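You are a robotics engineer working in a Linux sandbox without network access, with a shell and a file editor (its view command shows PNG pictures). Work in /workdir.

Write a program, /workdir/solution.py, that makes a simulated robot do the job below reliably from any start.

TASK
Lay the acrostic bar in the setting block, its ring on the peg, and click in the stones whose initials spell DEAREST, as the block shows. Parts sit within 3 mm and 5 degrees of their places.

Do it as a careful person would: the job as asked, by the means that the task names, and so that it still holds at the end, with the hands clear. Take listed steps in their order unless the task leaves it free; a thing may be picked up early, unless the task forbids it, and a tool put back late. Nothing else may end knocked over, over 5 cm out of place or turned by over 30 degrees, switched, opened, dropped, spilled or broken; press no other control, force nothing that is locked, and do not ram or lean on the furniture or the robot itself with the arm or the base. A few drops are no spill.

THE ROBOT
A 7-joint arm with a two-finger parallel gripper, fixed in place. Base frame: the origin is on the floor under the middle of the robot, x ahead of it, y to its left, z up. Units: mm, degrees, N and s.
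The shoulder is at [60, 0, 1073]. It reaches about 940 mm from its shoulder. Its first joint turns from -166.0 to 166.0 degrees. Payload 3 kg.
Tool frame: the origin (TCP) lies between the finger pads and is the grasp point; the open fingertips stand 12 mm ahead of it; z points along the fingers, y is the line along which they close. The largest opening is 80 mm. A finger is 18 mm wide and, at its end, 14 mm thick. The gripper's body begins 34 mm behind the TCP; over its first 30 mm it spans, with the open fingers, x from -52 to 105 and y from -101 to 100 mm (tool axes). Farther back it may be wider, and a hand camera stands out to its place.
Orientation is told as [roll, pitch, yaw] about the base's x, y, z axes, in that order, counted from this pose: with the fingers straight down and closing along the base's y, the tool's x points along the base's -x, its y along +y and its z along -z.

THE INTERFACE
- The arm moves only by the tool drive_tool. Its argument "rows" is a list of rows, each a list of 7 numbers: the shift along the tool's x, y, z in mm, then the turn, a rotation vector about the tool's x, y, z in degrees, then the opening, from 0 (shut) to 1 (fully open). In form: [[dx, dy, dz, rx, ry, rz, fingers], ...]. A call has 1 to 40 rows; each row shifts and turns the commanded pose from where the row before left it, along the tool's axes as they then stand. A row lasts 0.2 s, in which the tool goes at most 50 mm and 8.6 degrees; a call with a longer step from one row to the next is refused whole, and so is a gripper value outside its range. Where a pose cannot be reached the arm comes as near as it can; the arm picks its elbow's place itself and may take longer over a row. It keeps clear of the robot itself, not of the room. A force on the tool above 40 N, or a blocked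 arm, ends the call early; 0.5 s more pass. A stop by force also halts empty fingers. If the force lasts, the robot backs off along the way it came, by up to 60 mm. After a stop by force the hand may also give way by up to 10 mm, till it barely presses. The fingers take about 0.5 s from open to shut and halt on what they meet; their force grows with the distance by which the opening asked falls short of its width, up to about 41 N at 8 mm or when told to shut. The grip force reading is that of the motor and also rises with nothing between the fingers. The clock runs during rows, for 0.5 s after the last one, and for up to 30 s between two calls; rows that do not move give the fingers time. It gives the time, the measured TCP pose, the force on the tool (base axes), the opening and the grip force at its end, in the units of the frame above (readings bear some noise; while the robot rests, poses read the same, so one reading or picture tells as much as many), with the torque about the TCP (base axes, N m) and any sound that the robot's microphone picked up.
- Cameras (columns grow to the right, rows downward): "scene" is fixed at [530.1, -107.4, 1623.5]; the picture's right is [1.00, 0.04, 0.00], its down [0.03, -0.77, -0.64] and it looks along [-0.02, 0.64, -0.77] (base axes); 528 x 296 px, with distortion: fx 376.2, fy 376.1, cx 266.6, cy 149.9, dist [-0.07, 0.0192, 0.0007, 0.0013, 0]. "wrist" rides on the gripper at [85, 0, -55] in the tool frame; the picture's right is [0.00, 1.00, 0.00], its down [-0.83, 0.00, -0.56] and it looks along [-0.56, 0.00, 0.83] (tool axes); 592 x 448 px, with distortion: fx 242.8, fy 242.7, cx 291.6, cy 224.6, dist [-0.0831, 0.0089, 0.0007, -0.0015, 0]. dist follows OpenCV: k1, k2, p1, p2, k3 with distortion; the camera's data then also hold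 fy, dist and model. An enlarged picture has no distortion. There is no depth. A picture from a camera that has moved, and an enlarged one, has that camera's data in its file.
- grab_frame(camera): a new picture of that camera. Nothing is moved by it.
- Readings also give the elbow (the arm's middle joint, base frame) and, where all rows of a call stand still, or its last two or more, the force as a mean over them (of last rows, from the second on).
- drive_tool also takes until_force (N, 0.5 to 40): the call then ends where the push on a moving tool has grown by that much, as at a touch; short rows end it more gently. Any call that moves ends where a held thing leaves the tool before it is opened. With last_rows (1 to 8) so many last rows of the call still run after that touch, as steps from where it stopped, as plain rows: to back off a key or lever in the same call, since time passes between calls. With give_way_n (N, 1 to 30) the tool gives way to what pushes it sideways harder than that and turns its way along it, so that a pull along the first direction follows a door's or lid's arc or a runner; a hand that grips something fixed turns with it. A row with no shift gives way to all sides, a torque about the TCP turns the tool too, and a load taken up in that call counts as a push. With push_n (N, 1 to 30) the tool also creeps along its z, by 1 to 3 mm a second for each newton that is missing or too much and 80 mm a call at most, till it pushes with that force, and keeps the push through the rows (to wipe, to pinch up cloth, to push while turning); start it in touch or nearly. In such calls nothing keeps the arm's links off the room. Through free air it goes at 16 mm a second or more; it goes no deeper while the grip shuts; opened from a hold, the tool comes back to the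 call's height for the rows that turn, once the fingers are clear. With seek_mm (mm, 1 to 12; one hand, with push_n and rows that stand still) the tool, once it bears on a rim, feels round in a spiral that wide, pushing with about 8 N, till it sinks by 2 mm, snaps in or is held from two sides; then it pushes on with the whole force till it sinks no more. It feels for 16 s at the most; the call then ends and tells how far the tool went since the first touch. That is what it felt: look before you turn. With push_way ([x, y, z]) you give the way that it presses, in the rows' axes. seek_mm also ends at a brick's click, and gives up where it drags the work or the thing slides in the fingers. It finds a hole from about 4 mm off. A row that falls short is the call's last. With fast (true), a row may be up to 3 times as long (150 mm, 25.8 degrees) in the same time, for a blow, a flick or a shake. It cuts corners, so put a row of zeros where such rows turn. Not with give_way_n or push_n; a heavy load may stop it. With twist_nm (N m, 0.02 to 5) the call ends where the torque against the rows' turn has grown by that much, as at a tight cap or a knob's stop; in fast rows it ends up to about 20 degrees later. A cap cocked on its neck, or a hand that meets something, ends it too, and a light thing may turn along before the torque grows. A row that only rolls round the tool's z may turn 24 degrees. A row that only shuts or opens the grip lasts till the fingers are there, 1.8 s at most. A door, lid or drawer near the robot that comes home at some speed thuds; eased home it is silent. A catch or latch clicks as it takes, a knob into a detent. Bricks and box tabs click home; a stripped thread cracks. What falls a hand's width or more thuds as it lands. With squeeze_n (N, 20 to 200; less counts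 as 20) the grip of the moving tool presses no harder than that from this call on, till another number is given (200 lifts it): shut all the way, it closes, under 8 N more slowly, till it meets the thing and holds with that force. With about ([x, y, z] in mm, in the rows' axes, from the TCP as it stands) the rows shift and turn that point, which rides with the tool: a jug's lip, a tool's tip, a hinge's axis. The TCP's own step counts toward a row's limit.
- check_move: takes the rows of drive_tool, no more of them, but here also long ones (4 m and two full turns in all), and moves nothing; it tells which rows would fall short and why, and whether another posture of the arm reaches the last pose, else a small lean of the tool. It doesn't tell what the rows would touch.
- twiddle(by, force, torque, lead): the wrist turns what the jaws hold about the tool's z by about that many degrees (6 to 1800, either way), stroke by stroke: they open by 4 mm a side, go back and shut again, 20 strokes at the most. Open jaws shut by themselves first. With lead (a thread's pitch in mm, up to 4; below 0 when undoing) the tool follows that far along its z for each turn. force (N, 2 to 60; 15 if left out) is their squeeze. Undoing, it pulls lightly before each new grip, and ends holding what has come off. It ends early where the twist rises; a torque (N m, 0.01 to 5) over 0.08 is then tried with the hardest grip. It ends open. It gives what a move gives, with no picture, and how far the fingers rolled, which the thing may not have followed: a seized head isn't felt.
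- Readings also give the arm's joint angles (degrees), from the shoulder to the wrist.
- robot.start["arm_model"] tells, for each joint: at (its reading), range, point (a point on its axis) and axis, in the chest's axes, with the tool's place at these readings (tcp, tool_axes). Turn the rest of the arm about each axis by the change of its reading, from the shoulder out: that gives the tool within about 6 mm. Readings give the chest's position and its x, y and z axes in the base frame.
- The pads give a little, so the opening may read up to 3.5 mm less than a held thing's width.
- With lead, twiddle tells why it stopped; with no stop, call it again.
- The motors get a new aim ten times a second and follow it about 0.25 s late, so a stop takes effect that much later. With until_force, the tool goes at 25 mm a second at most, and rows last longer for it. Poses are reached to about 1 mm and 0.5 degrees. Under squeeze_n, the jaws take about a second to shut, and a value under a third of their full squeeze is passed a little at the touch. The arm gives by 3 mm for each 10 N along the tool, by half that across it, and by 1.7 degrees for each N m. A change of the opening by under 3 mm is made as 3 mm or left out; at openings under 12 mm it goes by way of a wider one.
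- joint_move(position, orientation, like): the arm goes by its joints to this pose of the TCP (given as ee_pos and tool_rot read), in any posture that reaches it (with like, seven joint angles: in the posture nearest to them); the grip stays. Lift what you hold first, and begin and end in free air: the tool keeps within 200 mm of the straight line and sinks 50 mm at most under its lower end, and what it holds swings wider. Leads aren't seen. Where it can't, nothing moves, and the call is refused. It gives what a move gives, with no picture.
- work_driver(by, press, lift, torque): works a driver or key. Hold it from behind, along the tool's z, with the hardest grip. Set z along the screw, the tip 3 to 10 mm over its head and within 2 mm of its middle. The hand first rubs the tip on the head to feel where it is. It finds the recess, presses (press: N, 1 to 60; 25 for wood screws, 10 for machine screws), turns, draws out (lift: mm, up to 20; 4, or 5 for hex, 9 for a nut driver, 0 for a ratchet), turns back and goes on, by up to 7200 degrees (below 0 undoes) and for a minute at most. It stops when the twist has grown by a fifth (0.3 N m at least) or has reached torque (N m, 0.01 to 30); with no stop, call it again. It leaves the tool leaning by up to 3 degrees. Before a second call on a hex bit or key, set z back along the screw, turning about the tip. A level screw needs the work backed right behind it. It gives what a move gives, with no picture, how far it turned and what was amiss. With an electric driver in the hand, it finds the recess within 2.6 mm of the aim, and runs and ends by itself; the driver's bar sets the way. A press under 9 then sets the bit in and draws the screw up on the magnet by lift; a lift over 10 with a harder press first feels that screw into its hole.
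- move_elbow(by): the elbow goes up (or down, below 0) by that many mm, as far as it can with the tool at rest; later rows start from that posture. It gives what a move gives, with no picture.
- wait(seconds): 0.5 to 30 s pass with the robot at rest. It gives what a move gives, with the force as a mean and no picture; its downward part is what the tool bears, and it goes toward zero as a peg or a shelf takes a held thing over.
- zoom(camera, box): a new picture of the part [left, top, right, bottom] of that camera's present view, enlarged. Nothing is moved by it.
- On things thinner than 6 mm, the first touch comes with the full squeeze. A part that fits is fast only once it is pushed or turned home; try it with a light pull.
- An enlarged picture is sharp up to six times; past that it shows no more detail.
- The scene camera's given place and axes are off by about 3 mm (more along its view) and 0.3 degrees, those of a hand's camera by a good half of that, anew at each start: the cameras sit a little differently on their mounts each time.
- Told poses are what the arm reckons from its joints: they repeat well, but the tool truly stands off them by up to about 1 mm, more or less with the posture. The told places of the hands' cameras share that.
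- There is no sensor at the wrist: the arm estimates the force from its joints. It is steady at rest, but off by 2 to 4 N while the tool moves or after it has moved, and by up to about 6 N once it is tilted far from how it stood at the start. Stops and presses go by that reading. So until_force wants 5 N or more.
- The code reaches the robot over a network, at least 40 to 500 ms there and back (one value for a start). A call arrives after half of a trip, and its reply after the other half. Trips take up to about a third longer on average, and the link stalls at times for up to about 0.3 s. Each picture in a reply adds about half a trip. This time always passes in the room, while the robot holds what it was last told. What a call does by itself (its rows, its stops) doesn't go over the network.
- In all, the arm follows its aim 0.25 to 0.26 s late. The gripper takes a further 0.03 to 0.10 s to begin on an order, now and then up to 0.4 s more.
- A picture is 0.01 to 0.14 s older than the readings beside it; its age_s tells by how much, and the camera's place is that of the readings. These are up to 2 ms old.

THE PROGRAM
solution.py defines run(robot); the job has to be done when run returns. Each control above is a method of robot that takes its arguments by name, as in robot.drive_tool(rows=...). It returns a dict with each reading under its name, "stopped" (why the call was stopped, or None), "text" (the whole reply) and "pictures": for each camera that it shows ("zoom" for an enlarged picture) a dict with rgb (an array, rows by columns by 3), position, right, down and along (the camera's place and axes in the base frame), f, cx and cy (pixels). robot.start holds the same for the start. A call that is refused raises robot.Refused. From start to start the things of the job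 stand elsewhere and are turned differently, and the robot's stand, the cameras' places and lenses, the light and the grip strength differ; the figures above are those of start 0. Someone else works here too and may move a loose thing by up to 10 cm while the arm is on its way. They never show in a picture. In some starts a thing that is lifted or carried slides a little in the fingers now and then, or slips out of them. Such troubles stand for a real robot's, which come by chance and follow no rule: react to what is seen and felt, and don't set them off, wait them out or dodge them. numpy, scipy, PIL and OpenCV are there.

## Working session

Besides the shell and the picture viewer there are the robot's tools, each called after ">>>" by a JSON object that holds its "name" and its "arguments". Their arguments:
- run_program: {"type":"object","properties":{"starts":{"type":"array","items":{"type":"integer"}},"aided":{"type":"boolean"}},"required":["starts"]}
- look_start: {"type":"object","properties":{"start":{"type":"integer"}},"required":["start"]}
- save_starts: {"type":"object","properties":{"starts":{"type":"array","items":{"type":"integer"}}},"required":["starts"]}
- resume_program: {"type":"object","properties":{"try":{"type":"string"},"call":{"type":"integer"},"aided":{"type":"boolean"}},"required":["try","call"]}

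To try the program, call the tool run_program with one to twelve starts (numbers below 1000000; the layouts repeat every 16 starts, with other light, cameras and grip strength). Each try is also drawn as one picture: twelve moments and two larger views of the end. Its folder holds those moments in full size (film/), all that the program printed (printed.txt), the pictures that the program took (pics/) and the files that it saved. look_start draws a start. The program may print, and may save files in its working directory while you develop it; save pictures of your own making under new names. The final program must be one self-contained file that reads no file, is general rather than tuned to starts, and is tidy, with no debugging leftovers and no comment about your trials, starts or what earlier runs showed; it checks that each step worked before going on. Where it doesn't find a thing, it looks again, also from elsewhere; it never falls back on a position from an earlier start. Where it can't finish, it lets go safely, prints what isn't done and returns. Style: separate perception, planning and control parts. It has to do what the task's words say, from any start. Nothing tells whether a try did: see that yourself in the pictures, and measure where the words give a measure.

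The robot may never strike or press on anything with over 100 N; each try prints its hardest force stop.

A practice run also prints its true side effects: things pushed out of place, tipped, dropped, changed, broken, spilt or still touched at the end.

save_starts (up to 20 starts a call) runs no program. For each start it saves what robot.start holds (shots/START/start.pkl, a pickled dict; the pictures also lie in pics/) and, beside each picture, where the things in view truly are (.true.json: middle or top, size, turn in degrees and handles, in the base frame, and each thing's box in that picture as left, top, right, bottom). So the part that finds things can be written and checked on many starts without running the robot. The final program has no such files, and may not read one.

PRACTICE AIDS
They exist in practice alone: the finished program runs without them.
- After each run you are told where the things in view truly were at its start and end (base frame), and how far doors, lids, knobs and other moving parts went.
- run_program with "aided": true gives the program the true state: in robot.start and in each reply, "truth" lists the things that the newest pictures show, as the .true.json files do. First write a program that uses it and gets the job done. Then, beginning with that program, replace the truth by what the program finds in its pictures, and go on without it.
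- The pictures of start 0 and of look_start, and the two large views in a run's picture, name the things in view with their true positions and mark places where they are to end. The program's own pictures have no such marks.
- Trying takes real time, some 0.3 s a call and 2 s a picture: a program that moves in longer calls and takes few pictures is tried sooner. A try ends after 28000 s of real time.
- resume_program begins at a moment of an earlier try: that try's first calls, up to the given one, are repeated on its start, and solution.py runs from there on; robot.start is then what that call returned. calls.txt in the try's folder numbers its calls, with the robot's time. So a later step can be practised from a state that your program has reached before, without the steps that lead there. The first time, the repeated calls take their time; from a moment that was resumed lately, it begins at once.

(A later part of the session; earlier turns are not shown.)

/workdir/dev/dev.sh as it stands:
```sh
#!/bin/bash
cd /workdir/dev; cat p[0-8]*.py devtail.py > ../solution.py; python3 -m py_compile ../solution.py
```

>>> {"name": "run_program", "arguments": {"starts": [0,3,4,5,6,7,9,14], "aided": true}}

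```text
start 0: the program ran to its end; ended at 204 s after 98 calls; force stops 0; side effects: none; picture: runs/025_start0/film.png
truly, at the start (base frame, mm): acrostic bar middle [558.0, 490.0, 774.0], turned -44.0 degrees; sapphire stone middle [367.0, 632.0, 769.0], turned 108.0 degrees; emerald stone middle [483.0, 613.0, 769.0], turned 119.0 degrees; ruby stone middle [695.0, 380.0, 769.0], turned 138.0 degrees; topaz stone middle [406.0, 702.0, 769.0], turned 84.0 degrees; diamond stone middle [720.0, 296.0, 769.0], turned 155.0 degrees; emerald stone middle [759.0, 426.0, 769.0], turned 170.0 degrees; amethyst stone middle [782.0, 345.0, 769.0], turned 49.0 degrees
truly, at the end (base frame, mm): acrostic bar middle [625.0, 559.0, 781.0], turned -45.0 degrees; sapphire stone middle [367.0, 632.0, 769.0], turned 108.0 degrees; emerald stone middle [483.0, 613.0, 769.0], turned 119.0 degrees; ruby stone middle [695.0, 380.0, 769.0], turned 138.0 degrees; topaz stone middle [406.0, 702.0, 769.0], turned 84.0 degrees; diamond stone middle [720.0, 296.0, 769.0], turned 155.0 degrees; emerald stone middle [759.0, 426.0, 769.0], turned 170.0 degrees; amethyst stone middle [782.0, 345.0, 769.0], turned 49.0 degrees
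truly, parts that move: punch drawer slides from 0 (shut) to 135 (open) mm: 0 at the start, 0 to 0 on the way, 0 at the end; punch lever turns from -18 (shut) to 8 (open) degrees: -18 at the start, -18 to -18 on the way, -18 at the end; punch ram slides from -18 (shut) to 8 (open) mm: -17.6 at the start, -17.6 to -17.6 on the way, -17.6 at the end
Setback: the bar does not lie in its bed
laid True

start 3: the program ran to its end; ended at 220 s after 99 calls; force stops 0; side effects: none; picture: runs/025_start3/film.png
truly, at the start (base frame, mm): acrostic bar middle [631.0, 475.0, 774.0], turned -44.0 degrees; sapphire stone middle [452.0, 631.0, 769.0], turned 165.0 degrees; emerald stone middle [533.0, 634.0, 769.0], turned 24.0 degrees; ruby stone middle [543.0, 431.0, 769.0], turned -69.0 degrees; topaz stone middle [522.0, 582.0, 769.0], turned 177.0 degrees; diamond stone middle [419.0, 576.0, 769.0], turned -50.0 degrees; emerald stone middle [730.0, 402.0, 769.0], turned -170.0 degrees; amethyst stone middle [819.0, 329.0, 769.0], turned -169.0 degrees; jet stone middle [516.0, 528.0, 774.0], turned -45.0 degrees; stone stand middle [589.0, 448.0, 765.0], turned -45.0 degrees; coral stone middle [643.0, 400.0, 774.0], turned -45.0 degrees; bar rest middle [638.0, 469.0, 765.0], turned -44.0 degrees; setting block middle [689.0, 548.0, 773.0], turned -45.0 degrees
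truly, at the end (base frame, mm): acrostic bar middle [695.0, 559.0, 781.0], turned -45.0 degrees; sapphire stone middle [452.0, 631.0, 769.0], turned 165.0 degrees; emerald stone middle [533.0, 634.0, 769.0], turned 24.0 degrees; ruby stone middle [543.0, 431.0, 769.0], turned -69.0 degrees; topaz stone middle [522.0, 582.0, 769.0], turned 177.0 degrees; diamond stone middle [419.0, 576.0, 769.0], turned -50.0 degrees; emerald stone middle [730.0, 402.0, 769.0], turned -170.0 degrees; amethyst stone middle [819.0, 329.0, 769.0], turned -169.0 degrees; jet stone middle [516.0, 528.0, 774.0], turned -45.0 degrees; stone stand middle [589.0, 448.0, 765.0], turned -45.0 degrees; coral stone middle [643.0, 400.0, 774.0], turned -45.0 degrees; bar rest middle [638.0, 469.0, 765.0], turned -44.0 degrees; setting block middle [689.0, 548.0, 773.0], turned -45.0 degrees
truly, parts that move: punch drawer slides from 0 (shut) to 135 (open) mm: 0 at the start, 0 to 0 on the way, 0 at the end; punch lever turns from -18 (shut) to 8 (open) degrees: -18 at the start, -18 to -18 on the way, -18 at the end
Setback: the bar does not lie in its bed
laid True

start 4: the program ran to its end; ended at 136 s after 84 calls; force stops 0; side effects: none; picture: runs/025_start4/film.png
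truly, at the start (base frame, mm): acrostic bar middle [377.0, 536.0, 774.0], turned -44.0 degrees; sapphire stone middle [281.0, 647.0, 769.0], turned 17.0 degrees; emerald stone middle [475.0, 424.0, 769.0], turned -69.0 degrees; ruby stone middle [521.0, 412.0, 769.0], turned 52.0 degrees; topaz stone middle [495.0, 298.0, 769.0], turned 20.0 degrees; diamond stone middle [240.0, 691.0, 769.0], turned 71.0 degrees; emerald stone middle [581.0, 355.0, 769.0], turned 73.0 degrees; amethyst stone middle [534.0, 333.0, 769.0], turned -168.0 degrees; coral stone middle [431.0, 400.0, 774.0], turned -45.0 degrees
truly, at the end (base frame, mm): acrostic bar middle [484.0, 559.0, 781.0], turned -45.0 degrees; sapphire stone middle [281.0, 647.0, 769.0], turned 17.0 degrees; emerald stone middle [475.0, 424.0, 769.0], turned -69.0 degrees; ruby stone middle [521.0, 412.0, 769.0], turned 52.0 degrees; topaz stone middle [495.0, 298.0, 769.0], turned 20.0 degrees; diamond stone middle [240.0, 691.0, 769.0], turned 71.0 degrees; emerald stone middle [581.0, 355.0, 769.0], turned 73.0 degrees; amethyst stone middle [534.0, 333.0, 769.0], turned -168.0 degrees; coral stone middle [431.0, 400.0, 774.0], turned -45.0 degrees
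truly, parts that move: punch drawer slides from 0 (shut) to 135 (open) mm: 0 at the start, 0 to 0 on the way, 0 at the end; punch lever turns from -18 (shut) to 8 (open) degrees: -18 at the start, -18 to -18 on the way, -18 at the end; punch ram slides from -18 (shut) to 8 (open) mm: -17.6 at the start, -17.6 to -17.6 on the way, -17.6 at the end
laid True

start 5: the program ran to its end; ended at 199 s after 128 calls; force stops 0; side effects: none; picture: runs/025_start5/film.png
truly, at the start (base frame, mm): acrostic bar middle [540.0, 388.0, 774.0], turned -44.0 degrees; sapphire stone middle [453.0, 496.0, 769.0], turned -42.0 degrees; emerald stone middle [711.0, 324.0, 769.0], turned -110.0 degrees; ruby stone middle [728.0, 250.0, 769.0], turned 146.0 degrees; topaz stone middle [389.0, 561.0, 769.0], turned 6.0 degrees; diamond stone middle [303.0, 544.0, 769.0], turned -79.0 degrees; emerald stone middle [683.0, 169.0, 769.0], turned -6.0 degrees; amethyst stone middle [614.0, 274.0, 769.0], turned 37.0 degrees; jet stone middle [410.0, 422.0, 774.0], turned -45.0 degrees; stone stand middle [483.0, 342.0, 765.0], turned -45.0 degrees; coral stone middle [537.0, 294.0, 774.0], turned -45.0 degrees; bar rest middle [547.0, 381.0, 765.0], turned -44.0 degrees; setting block middle [583.0, 442.0, 773.0], turned -45.0 degrees
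truly, at the end (base frame, mm): acrostic bar middle [590.0, 453.0, 781.0], turned -45.0 degrees; sapphire stone middle [453.0, 496.0, 769.0], turned -42.0 degrees; emerald stone middle [711.0, 324.0, 769.0], turned -110.0 degrees; ruby stone middle [728.0, 250.0, 769.0], turned 146.0 degrees; topaz stone middle [389.0, 561.0, 769.0], turned 6.0 degrees; diamond stone middle [303.0, 544.0, 769.0], turned -79.0 degrees; emerald stone middle [683.0, 169.0, 769.0], turned -6.0 degrees; amethyst stone middle [614.0, 274.0, 769.0], turned 37.0 degrees; jet stone middle [410.0, 422.0, 774.0], turned -45.0 degrees; stone stand middle [483.0, 342.0, 765.0], turned -45.0 degrees; coral stone middle [537.0, 294.0, 774.0], turned -45.0 degrees; bar rest middle [542.0, 376.0, 765.0], turned -45.0 degrees; setting block middle [583.0, 442.0, 773.0], turned -45.0 degrees
truly, parts that move: punch drawer slides from 0 (shut) to 135 (open) mm: 0 at the start, 0 to 0 on the way, 0 at the end; punch lever turns from -18 (shut) to 8 (open) degrees: -18 at the start, -18 to -18 on the way, -18 at the end; punch ram slides from -18 (shut) to 8 (open) mm: -17.6 at the start, -17.6 to -17.6 on the way, -17.6 at the end
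Setback: the bar does not lie in its bed
Setback: stopped in row 5: the held thing left the tool; the commanded pose is now the measured one
laid True

start 6: the program ran to its end; ended at 136 s after 82 calls; force stops 0; side effects: none; picture: runs/025_start6/film.png
truly, at the start (base frame, mm): acrostic bar middle [603.0, 434.0, 774.0], turned -43.0 degrees; sapphire stone middle [562.0, 570.0, 769.0], turned 104.0 degrees; emerald stone middle [606.0, 321.0, 768.0], turned 7.0 degrees; ruby stone middle [526.0, 533.0, 769.0], turned -48.0 degrees; topaz stone middle [561.0, 655.0, 769.0], turned -166.0 degrees; diamond stone middle [834.0, 314.0, 769.0], turned 129.0 degrees; emerald stone middle [706.0, 360.0, 769.0], turned -103.0 degrees; amethyst stone middle [749.0, 230.0, 769.0], turned 20.0 degrees; jet stone middle [516.0, 457.0, 774.0], turned -45.0 degrees; stone stand middle [589.0, 377.0, 765.0], turned -45.0 degrees; coral stone middle [643.0, 330.0, 774.0], turned -45.0 degrees; bar rest middle [610.0, 428.0, 765.0], turned -43.0 degrees
truly, at the end (base frame, mm): acrostic bar middle [696.0, 488.0, 781.0], turned -45.0 degrees; sapphire stone middle [562.0, 570.0, 769.0], turned 104.0 degrees; emerald stone middle [606.0, 321.0, 768.0], turned 7.0 degrees; ruby stone middle [526.0, 533.0, 769.0], turned -48.0 degrees; topaz stone middle [561.0, 655.0, 769.0], turned -166.0 degrees; diamond stone middle [834.0, 314.0, 769.0], turned 129.0 degrees; emerald stone middle [706.0, 360.0, 769.0], turned -103.0 degrees; amethyst stone middle [749.0, 230.0, 769.0], turned 20.0 degrees; jet stone middle [516.0, 457.0, 774.0], turned -45.0 degrees; stone stand middle [589.0, 377.0, 765.0], turned -45.0 degrees; coral stone middle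 [643.0, 330.0, 774.0], turned -45.0 degrees; bar rest middle [610.0, 429.0, 765.0], turned -43.0 degrees
truly, parts that move: punch drawer slides from 0 (shut) to 135 (open) mm: 0 at the start, 0 to 0 on the way, 0 at the end; punch lever turns from -18 (shut) to 8 (open) degrees: -18 at the start, -18 to -18 on the way, -18 at the end
laid True

start 7: the program ran to its end; ended at 153 s after 83 calls; force stops 0; side effects: none; picture: runs/025_start7/film.png
truly, at the start (base frame, mm): acrostic bar middle [570.0, 573.0, 774.0], turned -47.0 degrees; sapphire stone middle [391.0, 733.0, 769.0], turned 19.0 degrees; emerald stone middle [696.0, 450.0, 769.0], turned -50.0 degrees; ruby stone middle [828.0, 441.0, 769.0], turned -159.0 degrees; topaz stone middle [721.0, 370.0, 769.0], turned 21.0 degrees; diamond stone middle [425.0, 553.0, 769.0], turned 58.0 degrees; emerald stone middle [721.0, 516.0, 769.0], turned -60.0 degrees; amethyst stone middle [520.0, 751.0, 769.0], turned -47.0 degrees
truly, at the end (base frame, mm): acrostic bar middle [625.0, 629.0, 781.0], turned -45.0 degrees; sapphire stone middle [391.0, 733.0, 769.0], turned 19.0 degrees; emerald stone middle [696.0, 450.0, 769.0], turned -50.0 degrees; ruby stone middle [828.0, 441.0, 769.0], turned -159.0 degrees; topaz stone middle [721.0, 370.0, 769.0], turned 21.0 degrees; diamond stone middle [425.0, 553.0, 769.0], turned 58.0 degrees; emerald stone middle [721.0, 516.0, 769.0], turned -60.0 degrees; amethyst stone middle [520.0, 751.0, 769.0], turned -47.0 degrees
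truly, parts that move: punch lever turns from -18 (shut) to 8 (open) degrees: -18 at the start, -18 to -18 on the way, -18 at the end; punch drawer slides from 0 (shut) to 135 (open) mm: 0 at the start, 0 to 0 on the way, 0 at the end
laid True

start 9: the program ran to its end; ended at 132 s after 82 calls; force stops 0; side effects: none; picture: runs/025_start9/film.png
truly, at the start (base frame, mm): acrostic bar middle [550.0, 505.0, 774.0], turned -37.0 degrees; sapphire stone middle [462.0, 593.0, 769.0], turned 160.0 degrees; emerald stone middle [391.0, 651.0, 769.0], turned 57.0 degrees; ruby stone middle [570.0, 346.0, 769.0], turned -133.0 degrees; topaz stone middle [730.0, 436.0, 769.0], turned 81.0 degrees; diamond stone middle [762.0, 412.0, 769.0], turned 177.0 degrees; emerald stone middle [705.0, 284.0, 769.0], turned 149.0 degrees; amethyst stone middle [669.0, 368.0, 769.0], turned -120.0 degrees; jet stone middle [445.0, 528.0, 774.0], turned -45.0 degrees; stone stand middle [518.0, 448.0, 765.0], turned -45.0 degrees; coral stone middle [573.0, 400.0, 774.0], turned -45.0 degrees; bar rest middle [558.0, 500.0, 765.0], turned -37.0 degrees
truly, at the end (base frame, mm): acrostic bar middle [625.0, 559.0, 781.0], turned -45.0 degrees; sapphire stone middle [462.0, 593.0, 769.0], turned 160.0 degrees; emerald stone middle [391.0, 651.0, 769.0], turned 57.0 degrees; ruby stone middle [570.0, 346.0, 769.0], turned -133.0 degrees; topaz stone middle [730.0, 436.0, 769.0], turned 81.0 degrees; diamond stone middle [762.0, 412.0, 769.0], turned 177.0 degrees; emerald stone middle [705.0, 284.0, 769.0], turned 149.0 degrees; amethyst stone middle [669.0, 368.0, 769.0], turned -120.0 degrees; jet stone middle [445.0, 528.0, 774.0], turned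 -45.0 degrees; stone stand middle [518.0, 448.0, 765.0], turned -45.0 degrees; coral stone middle [573.0, 400.0, 774.0], turned -45.0 degrees; bar rest middle [558.0, 500.0, 765.0], turned -37.0 degrees
truly, parts that move: punch drawer slides from 0 (shut) to 135 (open) mm: 0 at the start, 0 to 0 on the way, 0 at the end; punch lever turns from -18 (shut) to 8 (open) degrees: -18 at the start, -18 to -18 on the way, -18 at the end
laid True

start 14: the program ran to its end; ended at 148 s after 82 calls; force stops 0; side effects: none; picture: runs/025_start14/film.png
truly, at the start (base frame, mm): acrostic bar middle [482.0, 505.0, 774.0], turned -46.0 degrees; sapphire stone middle [603.0, 285.0, 769.0], turned 142.0 degrees; emerald stone middle [402.0, 428.0, 769.0], turned 141.0 degrees; ruby stone middle [676.0, 393.0, 769.0], turned 62.0 degrees; topaz stone middle [708.0, 315.0, 769.0], turned 68.0 degrees; diamond stone middle [702.0, 421.0, 769.0], turned 60.0 degrees; emerald stone middle [377.0, 607.0, 769.0], turned 135.0 degrees; amethyst stone middle [641.0, 328.0, 769.0], turned 18.0 degrees
truly, at the end (base frame, mm): acrostic bar middle [554.0, 559.0, 781.0], turned -45.0 degrees; sapphire stone middle [603.0, 285.0, 769.0], turned 142.0 degrees; emerald stone middle [402.0, 428.0, 769.0], turned 141.0 degrees; ruby stone middle [676.0, 393.0, 769.0], turned 62.0 degrees; topaz stone middle [708.0, 315.0, 769.0], turned 68.0 degrees; diamond stone middle [702.0, 421.0, 769.0], turned 60.0 degrees; emerald stone middle [377.0, 607.0, 769.0], turned 135.0 degrees; amethyst stone middle [641.0, 328.0, 769.0], turned 18.0 degrees
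truly, parts that move: punch drawer slides from 0 (shut) to 135 (open) mm: 0 at the start, 0 to 0 on the way, 0 at the end; punch lever turns from -18 (shut) to 8 (open) degrees: -18 at the start, -18 to -18 on the way, -18 at the end; punch ram slides from -18 (shut) to 8 (open) mm: -17.6 at the start, -17.6 to -17.6 on the way, -17.6 at the end
laid True
```

```bash
cd /workdir/dev; for r in ../runs/025_*; do echo $r; sed -n '/DROPPED/,$p' $r/out.txt | grep -v '^ #' | grep -vE '^(stand|survey|bed view)' | cut -c1-170; done
```

```text
../runs/025_start0
DROPPED -29.71 rest y [7.06, -64.07] ([-0.0, -37.0, -16.0], 0, 1)
study bar [578.93, 506.43, 762.93] -43.95 0.33 0.8 ('acros', [579.0, 507.0, 763.0], 0, -44.0)
study rest [-0.15, -9.3, 0.0] 1.81 0.47
drag [537.75, 546.15, 766.03] [-30.8, 14.4, 0.0] [139.05, 10.0, 0.0]
check bar [[-1.31, 1.57, -1.35], [-1.37, -0.14, 1.32]] 5.14 0.08 ('acros', [548.0, 521.0, 763.0], 0, -44.0)
check bar [[-0.23, -0.21, -3.14], [-0.45, -0.55, 4.04]] 15.63 0.07 ('acros', [548.0, 521.0, 763.0], 0, -44.0)
SETBACK the bar does not lie in its bed 
study bar [548.83, 520.38, 762.83] -43.76 0.21 0.72 ('acros', [548.0, 521.0, 763.0], 0, -44.0)
study rest [0.25, 0.03, 0.0] -0.24 0.51
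bar hover [548.78, 520.41, 763.32] -43.98 0.21 0.71 28.5 [-50.0, 0.0, 8.8]
bar held [-49.31, -0.01, 8.7] [-49.36, 0.13, 9.19] [0.29, 0.13, -0.0] 0.68
bar held [-49.17, -0.21, 8.68] [-49.31, -0.01, 8.7] [-0.0, 0.01, -0.01] 0.73
bar release [-44.89, -0.23, -0.03] 711.62 0.06 [-0.18, 0.11, 0.06]
check bar [[0.09, 0.05, -0.69], [0.1, 0.55, -0.89]] 0.11 0.78 ('acros', [625.0, 559.0, 781.0], 0, -45.0)
RESULT True
../runs/025_start14
DROPPED -41.94 rest y [-8.22, -57.51] ([-17.0, -54.0, -5.0], 0, -1)
study bar [485.9, 507.04, 773.88] -45.64 0.87 0.73 ('acros', [485.0, 507.0, 774.0], 0, -46.0)
bar hover [485.39, 507.07, 774.37] -45.98 0.87 0.69 33.0 [-15.0, 0.0, 7.4]
bar held [-14.89, -0.5, 6.61] [-14.99, 0.33, 7.25] [0.03, 0.17, -0.06] 0.63
bar held [-14.99, -0.08, 7.16] [-14.89, -0.5, 6.61] [0.0, 0.32, -0.26] 0.63
bar release [-45.06, -0.18, 0.0] 662.42 -0.19 [-0.02, -0.1, -0.19]
check bar [[0.12, -0.39, -0.83], [0.11, 0.51, -0.91]] 0.08 0.78 ('acros', [554.0, 559.0, 781.0], 0, -45.0)
RESULT True
../runs/025_start3
DROPPED -28.22 rest y [18.65, -72.5] ([5.0, -37.0, -16.0], 0, 0)
study bar [654.34, 504.17, 763.58] -44.47 0.35 0.79 ('acros', [654.0, 504.0, 763.0], 0, -45.0)
study rest [0.19, 0.23, 0.0] 0.05 0.46
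drag [613.67, 544.12, 766.86] [-30.8, 14.4, 0.0] [225.53, 10.0, 0.0]
check bar [[-0.99, 1.93, -0.96], [-1.07, -1.01, 1.97]] 6.47 0.07 ('acros', [624.0, 519.0, 763.0], 0, -44.0)
check bar [[-0.74, -0.35, -3.84], [-0.93, -1.26, 2.56]] 28.21 0.08 ('acros', [624.0, 519.0, 763.0], 0, -44.0)
SETBACK the bar does not lie in its bed 
study bar [623.71, 518.59, 763.8] -44.2 0.57 0.75 ('acros', [624.0, 519.0, 763.0], 0, -44.0)
study rest [-0.0, -0.32, 0.0] -0.29 0.5
bar hover [623.39, 518.72, 764.07] -44.31 0.55 0.72 27.0 [-50.0, 0.0, 7.4]
bar held [-50.19, -0.49, 8.13] [-50.01, -0.05, 7.57] [0.09, -0.3, 0.15] 0.68
bar held [-50.64, -0.34, 8.07] [-50.19, -0.49, 8.13] [-0.0, 0.01, 0.01] 0.69
bar release [-44.79, -0.03, 13.97] 713.47 -1.05 [0.4, -0.01, -1.05]
check bar [[-0.63, -0.4, -0.06], [-0.62, 0.05, -0.98]] 0.35 0.78 ('acros', [695.0, 559.0, 781.0], 0, -45.0)
RESULT True
../runs/025_start4
DROPPED -43.98 rest y [-53.45, -59.61] ([-58.0, -51.0, -5.0], 0, 3)
study bar [387.43, 538.74, 773.98] -42.25 0.29 0.78 ('acros', [387.0, 539.0, 774.0], 0, -42.0)
bar hover [387.09, 539.28, 774.32] -42.49 0.3 0.74 33.0 [-15.0, 0.0, 8.8]
bar held [-14.94, -0.65, 11.17] [-14.76, -0.57, 8.45] [-0.23, 3.82, 0.35] 0.67
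bar held [-14.92, -0.35, 11.22] [-14.94, -0.65, 11.17] [0.01, 0.09, 0.03] 0.68
bar release [-44.9, -3.87, 0.01] 620.45 -0.2 [0.01, 0.01, -0.2]
check bar [[0.47, -0.3, -0.31], [0.47, 0.76, -0.88]] 0.24 0.78 ('acros', [484.0, 559.0, 781.0], 0, -45.0)
RESULT True
../runs/025_start5
DROPPED -14.1 rest y [16.57, -49.29] ([4.0, -29.0, -17.0], 0, 0)
study bar [551.87, 403.39, 763.79] -44.67 0.35 0.82 ('acros', [552.0, 404.0, 763.0], 0, -45.0)
study rest [-0.15, -4.41, 0.0] -1.11 0.58
drag [608.05, 347.84, 766.41] [38.09, -38.28, 0.0] [30.33, 30.0, 0.0]
check bar [[-0.11, 0.28, -0.43], [-0.18, -1.92, 2.28]] 0.94 0.07 ('acros', [591.0, 364.0, 763.0], 0, -45.0)
check bar [[-0.53, -0.33, -3.75], [-0.71, -0.64, 2.59]] 20.45 0.07 ('acros', [591.0, 364.0, 763.0], 0, -45.0)
SETBACK the bar does not lie in its bed 
study bar [590.92, 364.11, 764.17] -44.6 0.22 0.81 ('acros', [591.0, 364.0, 763.0], 0, -45.0)
study rest [0.36, -0.83, 0.0] 0.21 0.55
bar hover [590.63, 364.43, 763.76] -44.76 0.24 0.77 30.0 [50.0, 0.0, 7.4]
SETBACK stopped in row 5: the held thing left the tool; the commanded pose is now the measured one 
study bar [590.04, 361.75, 763.95] -46.07 0.35 0.8 ('acros', [590.0, 362.0, 763.0], 0, -46.0)
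study rest [0.12, -1.9, 0.0] -0.6 0.57
bar hover [590.33, 361.99, 763.94] -46.22 0.36 0.74 28.5 [50.0, 0.0, 8.8]
bar held [50.27, -0.54, 7.57] [49.77, -0.71, 8.77] [0.06, 0.19, 0.41] 0.67
bar held [50.41, -0.22, 8.28] [50.27, -0.54, 7.57] [-0.0, -0.13, 0.07] 0.66
bar release [-45.15, -0.11, -0.01] 620.17 -0.69 [-0.39, 0.65, -0.69]
check bar [[0.45, -0.35, -0.13], [0.46, 0.77, -1.03]] 0.39 0.79 ('acros', [590.0, 453.0, 781.0], 0, -45.0)
RESULT True
../runs/025_start6
DROPPED -55.19 rest y [-22.71, -71.73] ([-23.0, -69.0, -4.0], 0, 3)
study bar [610.69, 430.43, 773.28] -41.96 0.13 0.77 ('acros', [611.0, 430.0, 774.0], 0, -42.0)
bar hover [610.68, 430.19, 773.66] -42.11 0.14 0.78 36.0 [-15.0, 0.0, 7.4]
bar held [-13.83, 0.14, 6.55] [-15.03, -0.71, 7.01] [-0.41, -0.13, 0.05] 0.71
bar held [-14.02, 0.03, 6.78] [-13.83, 0.14, 6.55] [-0.0, 0.04, -0.03] 0.69
bar release [-44.67, -0.26, 1.01] 713.1 -0.69 [0.07, 0.1, -0.69]
check bar [[-0.27, 0.27, -0.62], [-0.27, 0.21, -0.88]] 0.09 0.73 ('acros', [696.0, 488.0, 781.0], 0, -45.0)
RESULT True
../runs/025_start7
DROPPED -35.73 rest y [5.57, -47.75] ([-2.0, -52.0, -5.0], 0, 15)
study bar [566.86, 568.73, 774.41] -29.54 0.02 0.81 ('acros', [567.0, 569.0, 774.0], 0, -30.0)
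bar hover [566.5, 568.93, 774.72] -29.7 0.05 0.75 36.0 [-15.0, 0.0, 8.8]
bar held [-14.79, -0.23, 9.01] [-14.53, -0.15, 9.19] [0.08, 0.06, 0.16] 0.69
bar held [-14.36, -0.21, 8.89] [-14.79, -0.23, 9.01] [0.01, -0.06, -0.05] 0.7
bar release [-44.77, -0.51, 14.0] 713.38 -1.04 [-0.85, 0.04, -1.04]
check bar [[-0.11, -0.71, -0.5], [-0.11, 0.06, -0.88]] 0.53 0.78 ('acros', [625.0, 629.0, 781.0], 0, -45.0)
RESULT True
../runs/025_start9
DROPPED -41.58 rest y [-9.61, -57.99] ([-17.0, -53.0, -4.0], 0, 7)
study bar [555.7, 507.42, 773.64] -37.69 0.07 0.75 ('acros', [556.0, 508.0, 774.0], 0, -38.0)
bar hover [555.61, 507.21, 773.73] -37.99 0.14 0.78 33.0 [-15.0, 0.0, 7.4]
bar held [-14.72, 0.06, 7.27] [-15.05, 0.22, 7.71] [0.08, 0.05, 0.13] 0.73
bar held [-14.93, 0.21, 7.45] [-14.72, 0.06, 7.27] [0.0, 0.03, -0.04] 0.73
bar release [-45.21, 0.09, 0.01] 710.28 -0.31 [0.4, 0.64, -0.31]
check bar [[-0.19, 0.69, -1.06], [-0.19, 0.61, -0.63]] 0.21 0.76 ('acros', [625.0, 559.0, 781.0], 0, -45.0)
RESULT True
```

```bash
cd /workdir/dev; ./dev.sh; tail -3 ../solution.py
```

```text
def _find_block(self):
    _fb(self); self.bench.filled |= PRESET; self.clicked |= PRESET
Job.find_block = _find_block
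```

>>> {"name": "run_program", "arguments": {"starts": [256,257,258,259,260,261,262,263,264,265,266,267]}}

```text
start 256: the program ran to its end; ended at 446 s after 234 calls; force stops 0; side effects: none; picture: runs/026_start256/film.png
truly, at the start (base frame, mm): acrostic bar middle [558.0, 490.0, 774.0], turned -44.0 degrees; sapphire stone middle [367.0, 632.0, 769.0], turned 108.0 degrees; emerald stone middle [483.0, 613.0, 769.0], turned 119.0 degrees; ruby stone middle [695.0, 380.0, 769.0], turned 138.0 degrees; topaz stone middle [406.0, 702.0, 769.0], turned 84.0 degrees; diamond stone middle [720.0, 296.0, 769.0], turned 155.0 degrees; emerald stone middle [759.0, 426.0, 769.0], turned 170.0 degrees; amethyst stone middle [782.0, 345.0, 769.0], turned 49.0 degrees
truly, at the end (base frame, mm): acrostic bar middle [625.0, 559.0, 781.0], turned -45.0 degrees; sapphire stone middle [664.0, 520.0, 788.0], turned 89.0 degrees; emerald stone middle [599.0, 585.0, 788.0], turned 104.0 degrees; ruby stone middle [631.0, 553.0, 788.0], turned 177.0 degrees; topaz stone middle [680.0, 504.0, 788.0], turned 64.0 degrees; diamond stone middle [582.0, 602.0, 788.0], turned -164.0 degrees; emerald stone middle [647.0, 537.0, 788.0], turned 117.0 degrees; amethyst stone middle [615.0, 569.0, 788.0], turned 51.0 degrees
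truly, parts that move: punch drawer slides from 0 (shut) to 135 (open) mm: 0 at the start, 0 to 0 on the way, 0 at the end; punch lever turns from -18 (shut) to 8 (open) degrees: -18 at the start, -18 to -18 on the way, -18 at the end; punch ram slides from -18 (shut) to 8 (open) mm: -17.6 at the start, -17.6 to -17.6 on the way, -17.6 at the end
The bar is laid and spells DEAREST.

start 257: the program ran to its end; ended at 488 s after 281 calls; force stops 0; side effects: none; picture: runs/026_start257/film.png
truly, at the start (base frame, mm): acrostic bar middle [555.0, 511.0, 774.0], turned -46.0 degrees; sapphire stone middle [471.0, 443.0, 769.0], turned 79.0 degrees; emerald stone middle [673.0, 413.0, 769.0], turned 2.0 degrees; ruby stone middle [485.0, 709.0, 769.0], turned -152.0 degrees; topaz stone middle [756.0, 421.0, 769.0], turned -109.0 degrees; diamond stone middle [678.0, 278.0, 769.0], turned -109.0 degrees; emerald stone middle [699.0, 336.0, 769.0], turned -106.0 degrees; amethyst stone middle [552.0, 347.0, 769.0], turned -12.0 degrees; coral stone middle [573.0, 400.0, 774.0], turned -45.0 degrees; stone stand middle [518.0, 448.0, 765.0], turned -45.0 degrees
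truly, at the end (base frame, mm): acrostic bar middle [625.0, 560.0, 781.0], turned -45.0 degrees; sapphire stone middle [664.0, 521.0, 788.0], turned 15.0 degrees; emerald stone middle [648.0, 537.0, 788.0], turned 15.0 degrees; ruby stone middle [631.0, 553.0, 788.0], turned 148.0 degrees; topaz stone middle [680.0, 504.0, 788.0], turned -83.0 degrees; diamond stone middle [582.0, 602.0, 788.0], turned -84.0 degrees; emerald stone middle [599.0, 585.0, 788.0], turned -87.0 degrees; amethyst stone middle [615.0, 569.0, 788.0], turned 11.0 degrees; coral stone middle [573.0, 400.0, 774.0], turned -45.0 degrees; stone stand middle [518.0, 448.0, 765.0], turned -45.0 degrees
truly, parts that move: punch drawer slides from 0 (shut) to 135 (open) mm: 0 at the start, 0 to 0 on the way, 0 at the end; punch lever turns from -18 (shut) to 8 (open) degrees: -18 at the start, -18 to -18 on the way, -18 at the end; punch ram slides from -18 (shut) to 8 (open) mm: -17.6 at the start, -17.6 to -17.6 on the way, -17.6 at the end
Setback: stopped in row 31: the held thing left the tool; the commanded pose is now the measured one
Setback: stopped in row 6: the held thing left the tool; the commanded pose is now the measured one
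The bar is laid and spells DEAREST.

start 258: the program ran to its end; ended at 328 s after 189 calls; force stops 0; side effects: none; picture: runs/026_start258/film.png
truly, at the start (base frame, mm): acrostic bar middle [621.0, 433.0, 774.0], turned -51.0 degrees; sapphire stone middle [464.0, 605.0, 769.0], turned -29.0 degrees; emerald stone middle [521.0, 646.0, 769.0], turned -108.0 degrees; ruby stone middle [669.0, 238.0, 769.0], turned 141.0 degrees; topaz stone middle [494.0, 536.0, 769.0], turned -59.0 degrees; diamond stone middle [515.0, 599.0, 769.0], turned -70.0 degrees; emerald stone middle [762.0, 336.0, 769.0], turned -50.0 degrees; amethyst stone middle [723.0, 301.0, 769.0], turned -124.0 degrees; jet stone middle [481.0, 492.0, 774.0], turned -45.0 degrees; stone stand middle [554.0, 412.0, 765.0], turned -45.0 degrees; coral stone middle [608.0, 365.0, 774.0], turned -45.0 degrees; bar rest middle [627.0, 426.0, 765.0], turned -51.0 degrees; setting block middle [654.0, 513.0, 773.0], turned -45.0 degrees
truly, at the end (base frame, mm): acrostic bar middle [660.0, 525.0, 781.0], turned -45.0 degrees; sapphire stone middle [700.0, 486.0, 788.0], turned -42.0 degrees; emerald stone middle [683.0, 502.0, 788.0], turned -122.0 degrees; ruby stone middle [667.0, 518.0, 788.0], turned 164.0 degrees; topaz stone middle [716.0, 469.0, 788.0], turned -98.0 degrees; diamond stone middle [618.0, 567.0, 788.0], turned -36.0 degrees; emerald stone middle [634.0, 550.0, 788.0], turned -37.0 degrees; amethyst stone middle [651.0, 534.0, 788.0], turned -102.0 degrees; jet stone middle [481.0, 492.0, 774.0], turned -45.0 degrees; stone stand middle [554.0, 412.0, 765.0], turned -45.0 degrees; coral stone middle [608.0, 365.0, 774.0], turned -45.0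 degrees; bar rest middle [627.0, 426.0, 765.0], turned -51.0 degrees; setting block middle [654.0, 513.0, 773.0], turned -45.0 degrees
truly, parts that move: punch drawer slides from 0 (shut) to 135 (open) mm: 0 at the start, 0 to 0 on the way, 0 at the end; punch lever turns from -18 (shut) to 8 (open) degrees: -18 at the start, -18 to -18 on the way, -18 at the end; punch ram slides from -18 (shut) to 8 (open) mm: -17.6 at the start, -17.6 to -17.6 on the way, -17.6 at the end
The bar is laid and spells DEAREST.

start 259: the program ran to its end; ended at 355 s after 200 calls; force stops 0; side effects: none; picture: runs/026_start259/film.png
truly, at the start (base frame, mm): acrostic bar middle [631.0, 475.0, 774.0], turned -44.0 degrees; sapphire stone middle [452.0, 631.0, 769.0], turned 165.0 degrees; emerald stone middle [533.0, 634.0, 769.0], turned 24.0 degrees; ruby stone middle [543.0, 431.0, 769.0], turned -69.0 degrees; topaz stone middle [522.0, 582.0, 769.0], turned 177.0 degrees; diamond stone middle [419.0, 576.0, 769.0], turned -50.0 degrees; emerald stone middle [730.0, 402.0, 769.0], turned -170.0 degrees; amethyst stone middle [819.0, 329.0, 769.0], turned -169.0 degrees
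truly, at the end (base frame, mm): acrostic bar middle [696.0, 560.0, 781.0], turned -45.0 degrees; sapphire stone middle [735.0, 521.0, 788.0], turned 153.0 degrees; emerald stone middle [718.0, 537.0, 788.0], turned 23.0 degrees; ruby stone middle [702.0, 553.0, 788.0], turned -91.0 degrees; topaz stone middle [751.0, 504.0, 788.0], turned 159.0 degrees; diamond stone middle [653.0, 602.0, 788.0], turned -38.0 degrees; emerald stone middle [669.0, 586.0, 788.0], turned -172.0 degrees; amethyst stone middle [686.0, 569.0, 788.0], turned -161.0 degrees
truly, parts that move: punch drawer slides from 0 (shut) to 135 (open) mm: 0 at the start, 0 to 0 on the way, 0 at the end
The bar is laid and spells DEAREST.

start 260: the program ran to its end; ended at 393 s after 200 calls; force stops 0; side effects: none; picture: runs/026_start260/film.png
truly, at the start (base frame, mm): acrostic bar middle [377.0, 536.0, 774.0], turned -44.0 degrees; sapphire stone middle [281.0, 647.0, 769.0], turned 17.0 degrees; emerald stone middle [475.0, 424.0, 769.0], turned -69.0 degrees; ruby stone middle [521.0, 412.0, 769.0], turned 52.0 degrees; topaz stone middle [495.0, 298.0, 769.0], turned 20.0 degrees; diamond stone middle [240.0, 691.0, 769.0], turned 71.0 degrees; emerald stone middle [581.0, 355.0, 769.0], turned 73.0 degrees; amethyst stone middle [534.0, 333.0, 769.0], turned -168.0 degrees; jet stone middle [304.0, 528.0, 774.0], turned -45.0 degrees; stone stand middle [377.0, 448.0, 765.0], turned -45.0 degrees; bar rest middle [384.0, 530.0, 765.0], turned -44.0 degrees; coral stone middle [431.0, 400.0, 774.0], turned -45.0 degrees; setting block middle [477.0, 548.0, 773.0], turned -45.0 degrees
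truly, at the end (base frame, mm): acrostic bar middle [483.0, 560.0, 781.0], turned -45.0 degrees; sapphire stone middle [522.0, 521.0, 788.0], turned -21.0 degrees; emerald stone middle [506.0, 537.0, 788.0], turned -85.0 degrees; ruby stone middle [490.0, 553.0, 788.0], turned 45.0 degrees; topaz stone middle [539.0, 505.0, 788.0], turned 25.0 degrees; diamond stone middle [441.0, 602.0, 788.0], turned 40.0 degrees; emerald stone middle [457.0, 586.0, 788.0], turned 179.0 degrees; amethyst stone middle [473.0, 570.0, 788.0], turned -175.0 degrees; jet stone middle [304.0, 528.0, 774.0], turned -45.0 degrees; stone stand middle [377.0, 448.0, 765.0], turned -45.0 degrees; bar rest middle [385.0, 531.0, 765.0], turned -44.0 degrees; coral stone middle [431.0, 400.0, 774.0], turned -45.0 degrees; setting block middle [477.0, 548.0, 773.0], turned -45.0 degrees
truly, parts that move: punch drawer slides from 0 (shut) to 135 (open) mm: 0 at the start, 0 to 0 on the way, 0 at the end; punch lever turns from -18 (shut) to 8 (open) degrees: -18 at the start, -18 to -18 on the way, -18 at the end; punch ram slides from -18 (shut) to 8 (open) mm: -17.6 at the start, -17.6 to -17.6 on the way, -17.6 at the end
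Setback: stopped in row 26: the held thing left the tool; the commanded pose is now the measured one
The bar is laid and spells DEAREST.

start 261: the program ran to its end; ended at 318 s after 177 calls; force stops 0; side effects: none; picture: runs/026_start261/film.png
truly, at the start (base frame, mm): acrostic bar middle [540.0, 388.0, 774.0], turned -44.0 degrees; sapphire stone middle [453.0, 496.0, 769.0], turned -42.0 degrees; emerald stone middle [711.0, 324.0, 769.0], turned -110.0 degrees; ruby stone middle [728.0, 250.0, 769.0], turned 146.0 degrees; topaz stone middle [389.0, 561.0, 769.0], turned 6.0 degrees; diamond stone middle [303.0, 544.0, 769.0], turned -79.0 degrees; emerald stone middle [683.0, 169.0, 769.0], turned -6.0 degrees; amethyst stone middle [614.0, 274.0, 769.0], turned 37.0 degrees; coral stone middle [537.0, 294.0, 774.0], turned -45.0 degrees; stone stand middle [483.0, 342.0, 765.0], turned -45.0 degrees; jet stone middle [410.0, 422.0, 774.0], turned -45.0 degrees; bar rest middle [547.0, 381.0, 765.0], turned -44.0 degrees; setting block middle [583.0, 442.0, 773.0], turned -45.0 degrees
truly, at the end (base frame, mm): acrostic bar middle [589.0, 454.0, 781.0], turned -45.0 degrees; sapphire stone middle [628.0, 415.0, 788.0], turned -65.0 degrees; emerald stone middle [612.0, 431.0, 788.0], turned -113.0 degrees; ruby stone middle [596.0, 447.0, 788.0], turned 157.0 degrees; topaz stone middle [645.0, 398.0, 788.0], turned -31.0 degrees; diamond stone middle [547.0, 496.0, 788.0], turned -112.0 degrees; emerald stone middle [563.0, 480.0, 788.0], turned 7.0 degrees; amethyst stone middle [580.0, 463.0, 788.0], turned -20.0 degrees; coral stone middle [537.0, 294.0, 774.0], turned -45.0 degrees; stone stand middle [483.0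, 342.0, 765.0], turned -45.0 degrees; jet stone middle [410.0, 422.0, 774.0], turned -45.0 degrees; bar rest middle [548.0, 383.0, 765.0], turned -44.0 degrees; setting block middle [583.0, 442.0, 773.0], turned -45.0 degrees
truly, parts that move: punch drawer slides from 0 (shut) to 135 (open) mm: 0 at the start, 0 to 0 on the way, 0 at the end
The bar is laid and spells DEAREST.

start 262: the program ran to its end; ended at 357 s after 207 calls; force stops 0; side effects: none; picture: runs/026_start262/film.png
truly, at the start (base frame, mm): acrostic bar middle [603.0, 434.0, 774.0], turned -43.0 degrees; sapphire stone middle [562.0, 570.0, 769.0], turned 104.0 degrees; emerald stone middle [606.0, 321.0, 768.0], turned 7.0 degrees; ruby stone middle [526.0, 533.0, 769.0], turned -48.0 degrees; topaz stone middle [561.0, 655.0, 769.0], turned -166.0 degrees; diamond stone middle [834.0, 314.0, 769.0], turned 129.0 degrees; emerald stone middle [706.0, 360.0, 769.0], turned -103.0 degrees; amethyst stone middle [749.0, 230.0, 769.0], turned 20.0 degrees; jet stone middle [516.0, 457.0, 774.0], turned -45.0 degrees
truly, at the end (base frame, mm): acrostic bar middle [696.0, 489.0, 781.0], turned -45.0 degrees; sapphire stone middle [735.0, 450.0, 788.0], turned 96.0 degrees; emerald stone middle [670.0, 515.0, 788.0], turned 117.0 degrees; ruby stone middle [702.0, 482.0, 788.0], turned -53.0 degrees; topaz stone middle [751.0, 434.0, 788.0], turned 152.0 degrees; diamond stone middle [653.0, 531.0, 788.0], turned 102.0 degrees; emerald stone middle [718.0, 466.0, 788.0], turned -71.0 degrees; amethyst stone middle [686.0, 499.0, 788.0], turned 42.0 degrees; jet stone middle [516.0, 457.0, 774.0], turned -45.0 degrees
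truly, parts that move: punch drawer slides from 0 (shut) to 135 (open) mm: 0 at the start, 0 to 0 on the way, 0 at the end; punch lever turns from -18 (shut) to 8 (open) degrees: -18 at the start, -18 to -18 on the way, -18 at the end; punch ram slides from -18 (shut) to 8 (open) mm: -17.6 at the start, -17.6 to -17.6 on the way, -17.6 at the end
The bar is laid and spells DEAREST.

start 263: the program ran to its end; ended at 656 s after 320 calls; force stops 0; side effects: none; picture: runs/026_start263/film.png
truly, at the start (base frame, mm): acrostic bar middle [569.0, 573.0, 774.0], turned -47.0 degrees; sapphire stone middle [391.0, 733.0, 769.0], turned 19.0 degrees; emerald stone middle [695.0, 450.0, 769.0], turned -50.0 degrees; ruby stone middle [828.0, 441.0, 769.0], turned -159.0 degrees; topaz stone middle [720.0, 370.0, 769.0], turned 21.0 degrees; diamond stone middle [425.0, 553.0, 769.0], turned 58.0 degrees; emerald stone middle [721.0, 516.0, 769.0], turned -60.0 degrees; amethyst stone middle [520.0, 751.0, 769.0], turned -47.0 degrees
truly, at the end (base frame, mm): acrostic bar middle [625.0, 631.0, 781.0], turned -45.0 degrees; sapphire stone middle [664.0, 592.0, 788.0], turned -2.0 degrees; emerald stone middle [599.0, 656.0, 788.0], turned -42.0 degrees; ruby stone middle [631.0, 624.0, 788.0], turned 162.0 degrees; topaz stone middle [680.0, 575.0, 788.0], turned 40.0 degrees; diamond stone middle [582.0, 673.0, 788.0], turned -44.0 degrees; emerald stone middle [648.0, 608.0, 788.0], turned -89.0 degrees; amethyst stone middle [615.0, 640.0, 788.0], turned 144.0 degrees
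truly, parts that move: punch drawer slides from 0 (shut) to 135 (open) mm: 0 at the start, 0 to 0 on the way, 0 at the end
Setback: stopped in row 9: the held thing left the tool; the commanded pose is now the measured one
The bar is laid and spells DEAREST.

start 264: the program ran to its end; ended at 413 s after 195 calls; force stops 0; side effects: none; picture: runs/026_start264/film.png
truly, at the start (base frame, mm): acrostic bar middle [496.0, 579.0, 774.0], turned -46.0 degrees; sapphire stone middle [280.0, 711.0, 769.0], turned 139.0 degrees; emerald stone middle [267.0, 663.0, 769.0], turned -43.0 degrees; ruby stone middle [680.0, 448.0, 769.0], turned 95.0 degrees; topaz stone middle [609.0, 447.0, 769.0], turned -175.0 degrees; diamond stone middle [400.0, 739.0, 769.0], turned 127.0 degrees; emerald stone middle [424.0, 469.0, 769.0], turned -5.0 degrees; amethyst stone middle [340.0, 715.0, 769.0], turned -166.0 degrees
truly, at the end (base frame, mm): acrostic bar middle [554.0, 630.0, 781.0], turned -45.0 degrees; sapphire stone middle [593.0, 591.0, 788.0], turned 116.0 degrees; emerald stone middle [528.0, 656.0, 788.0], turned -70.0 degrees; ruby stone middle [561.0, 624.0, 788.0], turned 103.0 degrees; topaz stone middle [609.0, 575.0, 788.0], turned -171.0 degrees; diamond stone middle [512.0, 672.0, 788.0], turned 102.0 degrees; emerald stone middle [577.0, 607.0, 788.0], turned -16.0 degrees; amethyst stone middle [544.0, 640.0, 788.0], turned 176.0 degrees
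truly, parts that move: punch drawer slides from 0 (shut) to 135 (open) mm: 0 at the start, 0 to 0 on the way, 0 at the end
The bar is laid and spells DEAREST.

start 265: the program ran to its end; ended at 342 s after 199 calls; force stops 0; side effects: none; picture: runs/026_start265/film.png
truly, at the start (base frame, mm): acrostic bar middle [550.0, 505.0, 774.0], turned -37.0 degrees; sapphire stone middle [462.0, 593.0, 769.0], turned 160.0 degrees; emerald stone middle [391.0, 651.0, 769.0], turned 57.0 degrees; ruby stone middle [570.0, 346.0, 769.0], turned -133.0 degrees; topaz stone middle [730.0, 436.0, 769.0], turned 81.0 degrees; diamond stone middle [762.0, 412.0, 769.0], turned 177.0 degrees; emerald stone middle [705.0, 284.0, 769.0], turned 149.0 degrees; amethyst stone middle [669.0, 368.0, 769.0], turned -120.0 degrees; coral stone middle [573.0, 400.0, 774.0], turned -45.0 degrees; stone stand middle [518.0, 448.0, 765.0], turned -45.0 degrees; jet stone middle [445.0, 528.0, 774.0], turned -45.0 degrees; bar rest middle [558.0, 500.0, 765.0], turned -37.0 degrees
truly, at the end (base frame, mm): acrostic bar middle [625.0, 560.0, 781.0], turned -45.0 degrees; sapphire stone middle [664.0, 521.0, 788.0], turned 143.0 degrees; emerald stone middle [648.0, 537.0, 788.0], turned 39.0 degrees; ruby stone middle [631.0, 553.0, 788.0], turned 165.0 degrees; topaz stone middle [680.0, 504.0, 788.0], turned 83.0 degrees; diamond stone middle [582.0, 602.0, 788.0], turned 159.0 degrees; emerald stone middle [599.0, 585.0, 788.0], turned 179.0 degrees; amethyst stone middle [615.0, 569.0, 788.0], turned -115.0 degrees; coral stone middle [573.0, 400.0, 774.0], turned -45.0 degrees; stone stand middle [518.0, 448.0, 765.0], turned -45.0 degrees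; jet stone middle [445.0, 528.0, 774.0], turned -45.0 degrees; bar rest middle [558.0, 500.0, 765.0], turned -37.0 degrees
truly, parts that move: punch drawer slides from 0 (shut) to 135 (open) mm: 0 at the start, 0 to 0 on the way, 0 at the end
The bar is laid and spells DEAREST.

start 266: the program ran to its end; ended at 327 s after 189 calls; force stops 0; side effects: none; picture: runs/026_start266/film.png
truly, at the start (base frame, mm): acrostic bar middle [525.0, 381.0, 774.0], turned -46.0 degrees; sapphire stone middle [673.0, 239.0, 769.0], turned 25.0 degrees; emerald stone middle [577.0, 235.0, 769.0], turned 154.0 degrees; ruby stone middle [391.0, 555.0, 769.0], turned 61.0 degrees; topaz stone middle [419.0, 615.0, 769.0], turned -144.0 degrees; diamond stone middle [390.0, 372.0, 769.0], turned -164.0 degrees; emerald stone middle [623.0, 263.0, 769.0], turned 23.0 degrees; amethyst stone middle [541.0, 218.0, 769.0], turned -140.0 degrees; coral stone middle [502.0, 330.0, 774.0], turned -45.0 degrees; stone stand middle [448.0, 377.0, 765.0], turned -45.0 degrees; bar rest middle [531.0, 374.0, 765.0], turned -46.0 degrees; jet stone middle [375.0, 457.0, 774.0], turned -45.0 degrees; setting block middle [548.0, 477.0, 773.0], turned -45.0 degrees
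truly, at the end (base frame, mm): acrostic bar middle [554.0, 489.0, 781.0], turned -45.0 degrees; sapphire stone middle [593.0, 450.0, 788.0], turned 34.0 degrees; emerald stone middle [528.0, 515.0, 788.0], turned 147.0 degrees; ruby stone middle [561.0, 482.0, 788.0], turned 34.0 degrees; topaz stone middle [610.0, 434.0, 788.0], turned -178.0 degrees; diamond stone middle [512.0, 531.0, 788.0], turned 153.0 degrees; emerald stone middle [577.0, 466.0, 788.0], turned 26.0 degrees; amethyst stone middle [544.0, 499.0, 788.0], turned -117.0 degrees; coral stone middle [502.0, 330.0, 774.0], turned -45.0 degrees; stone stand middle [448.0, 377.0, 765.0], turned -45.0 degrees; bar rest middle [531.0, 374.0, 765.0], turned -46.0 degrees; jet stone middle [375.0, 457.0, 774.0], turned -45.0 degrees
truly, parts that move: punch drawer slides from 0 (shut) to 135 (open) mm: 0 at the start, 0 to 0 on the way, 0 at the end
The bar is laid and spells DEAREST.

start 267: the program ran to its end; ended at 372 s after 201 calls; force stops 0; side effects: none; picture: runs/026_start267/film.png
truly, at the start (base frame, mm): acrostic bar middle [586.0, 467.0, 774.0], turned -51.0 degrees; sapphire stone middle [571.0, 354.0, 769.0], turned 98.0 degrees; emerald stone middle [740.0, 387.0, 769.0], turned 118.0 degrees; ruby stone middle [530.0, 592.0, 769.0], turned -53.0 degrees; topaz stone middle [567.0, 631.0, 769.0], turned -45.0 degrees; diamond stone middle [737.0, 272.0, 769.0], turned -133.0 degrees; emerald stone middle [470.0, 652.0, 769.0], turned -4.0 degrees; amethyst stone middle [501.0, 410.0, 769.0], turned -128.0 degrees; jet stone middle [481.0, 492.0, 774.0], turned -45.0 degrees; stone stand middle [554.0, 412.0, 765.0], turned -45.0 degrees; bar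 rest middle [592.0, 459.0, 765.0], turned -51.0 degrees
truly, at the end (base frame, mm): acrostic bar middle [660.0, 524.0, 781.0], turned -45.0 degrees; sapphire stone middle [699.0, 485.0, 788.0], turned 175.0 degrees; emerald stone middle [634.0, 550.0, 788.0], turned 131.0 degrees; ruby stone middle [667.0, 518.0, 788.0], turned -60.0 degrees; topaz stone middle [716.0, 469.0, 788.0], turned -73.0 degrees; diamond stone middle [618.0, 567.0, 788.0], turned -99.0 degrees; emerald stone middle [683.0, 502.0, 788.0], turned -22.0 degrees; amethyst stone middle [651.0, 534.0, 788.0], turned -138.0 degrees; jet stone middle [481.0, 492.0, 774.0], turned -45.0 degrees; stone stand middle [554.0, 412.0, 765.0], turned -45.0 degrees; bar rest middle [592.0, 459.0, 765.0], turned -51.0 degrees
truly, parts that move: punch drawer slides from 0 (shut) to 135 (open) mm: 0 at the start, 0 to 0 on the way, 0 at the end; punch lever turns from -18 (shut) to 8 (open) degrees: -18 at the start, -18 to -18 on the way, -18 at the end; punch ram slides from -18 (shut) to 8 (open) mm: -17.6 at the start, -17.6 to -17.6 on the way, -17.6 at the end
Setback: stopped in row 11: the held thing left the tool; the commanded pose is now the measured one
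The bar is laid and spells DEAREST.
```

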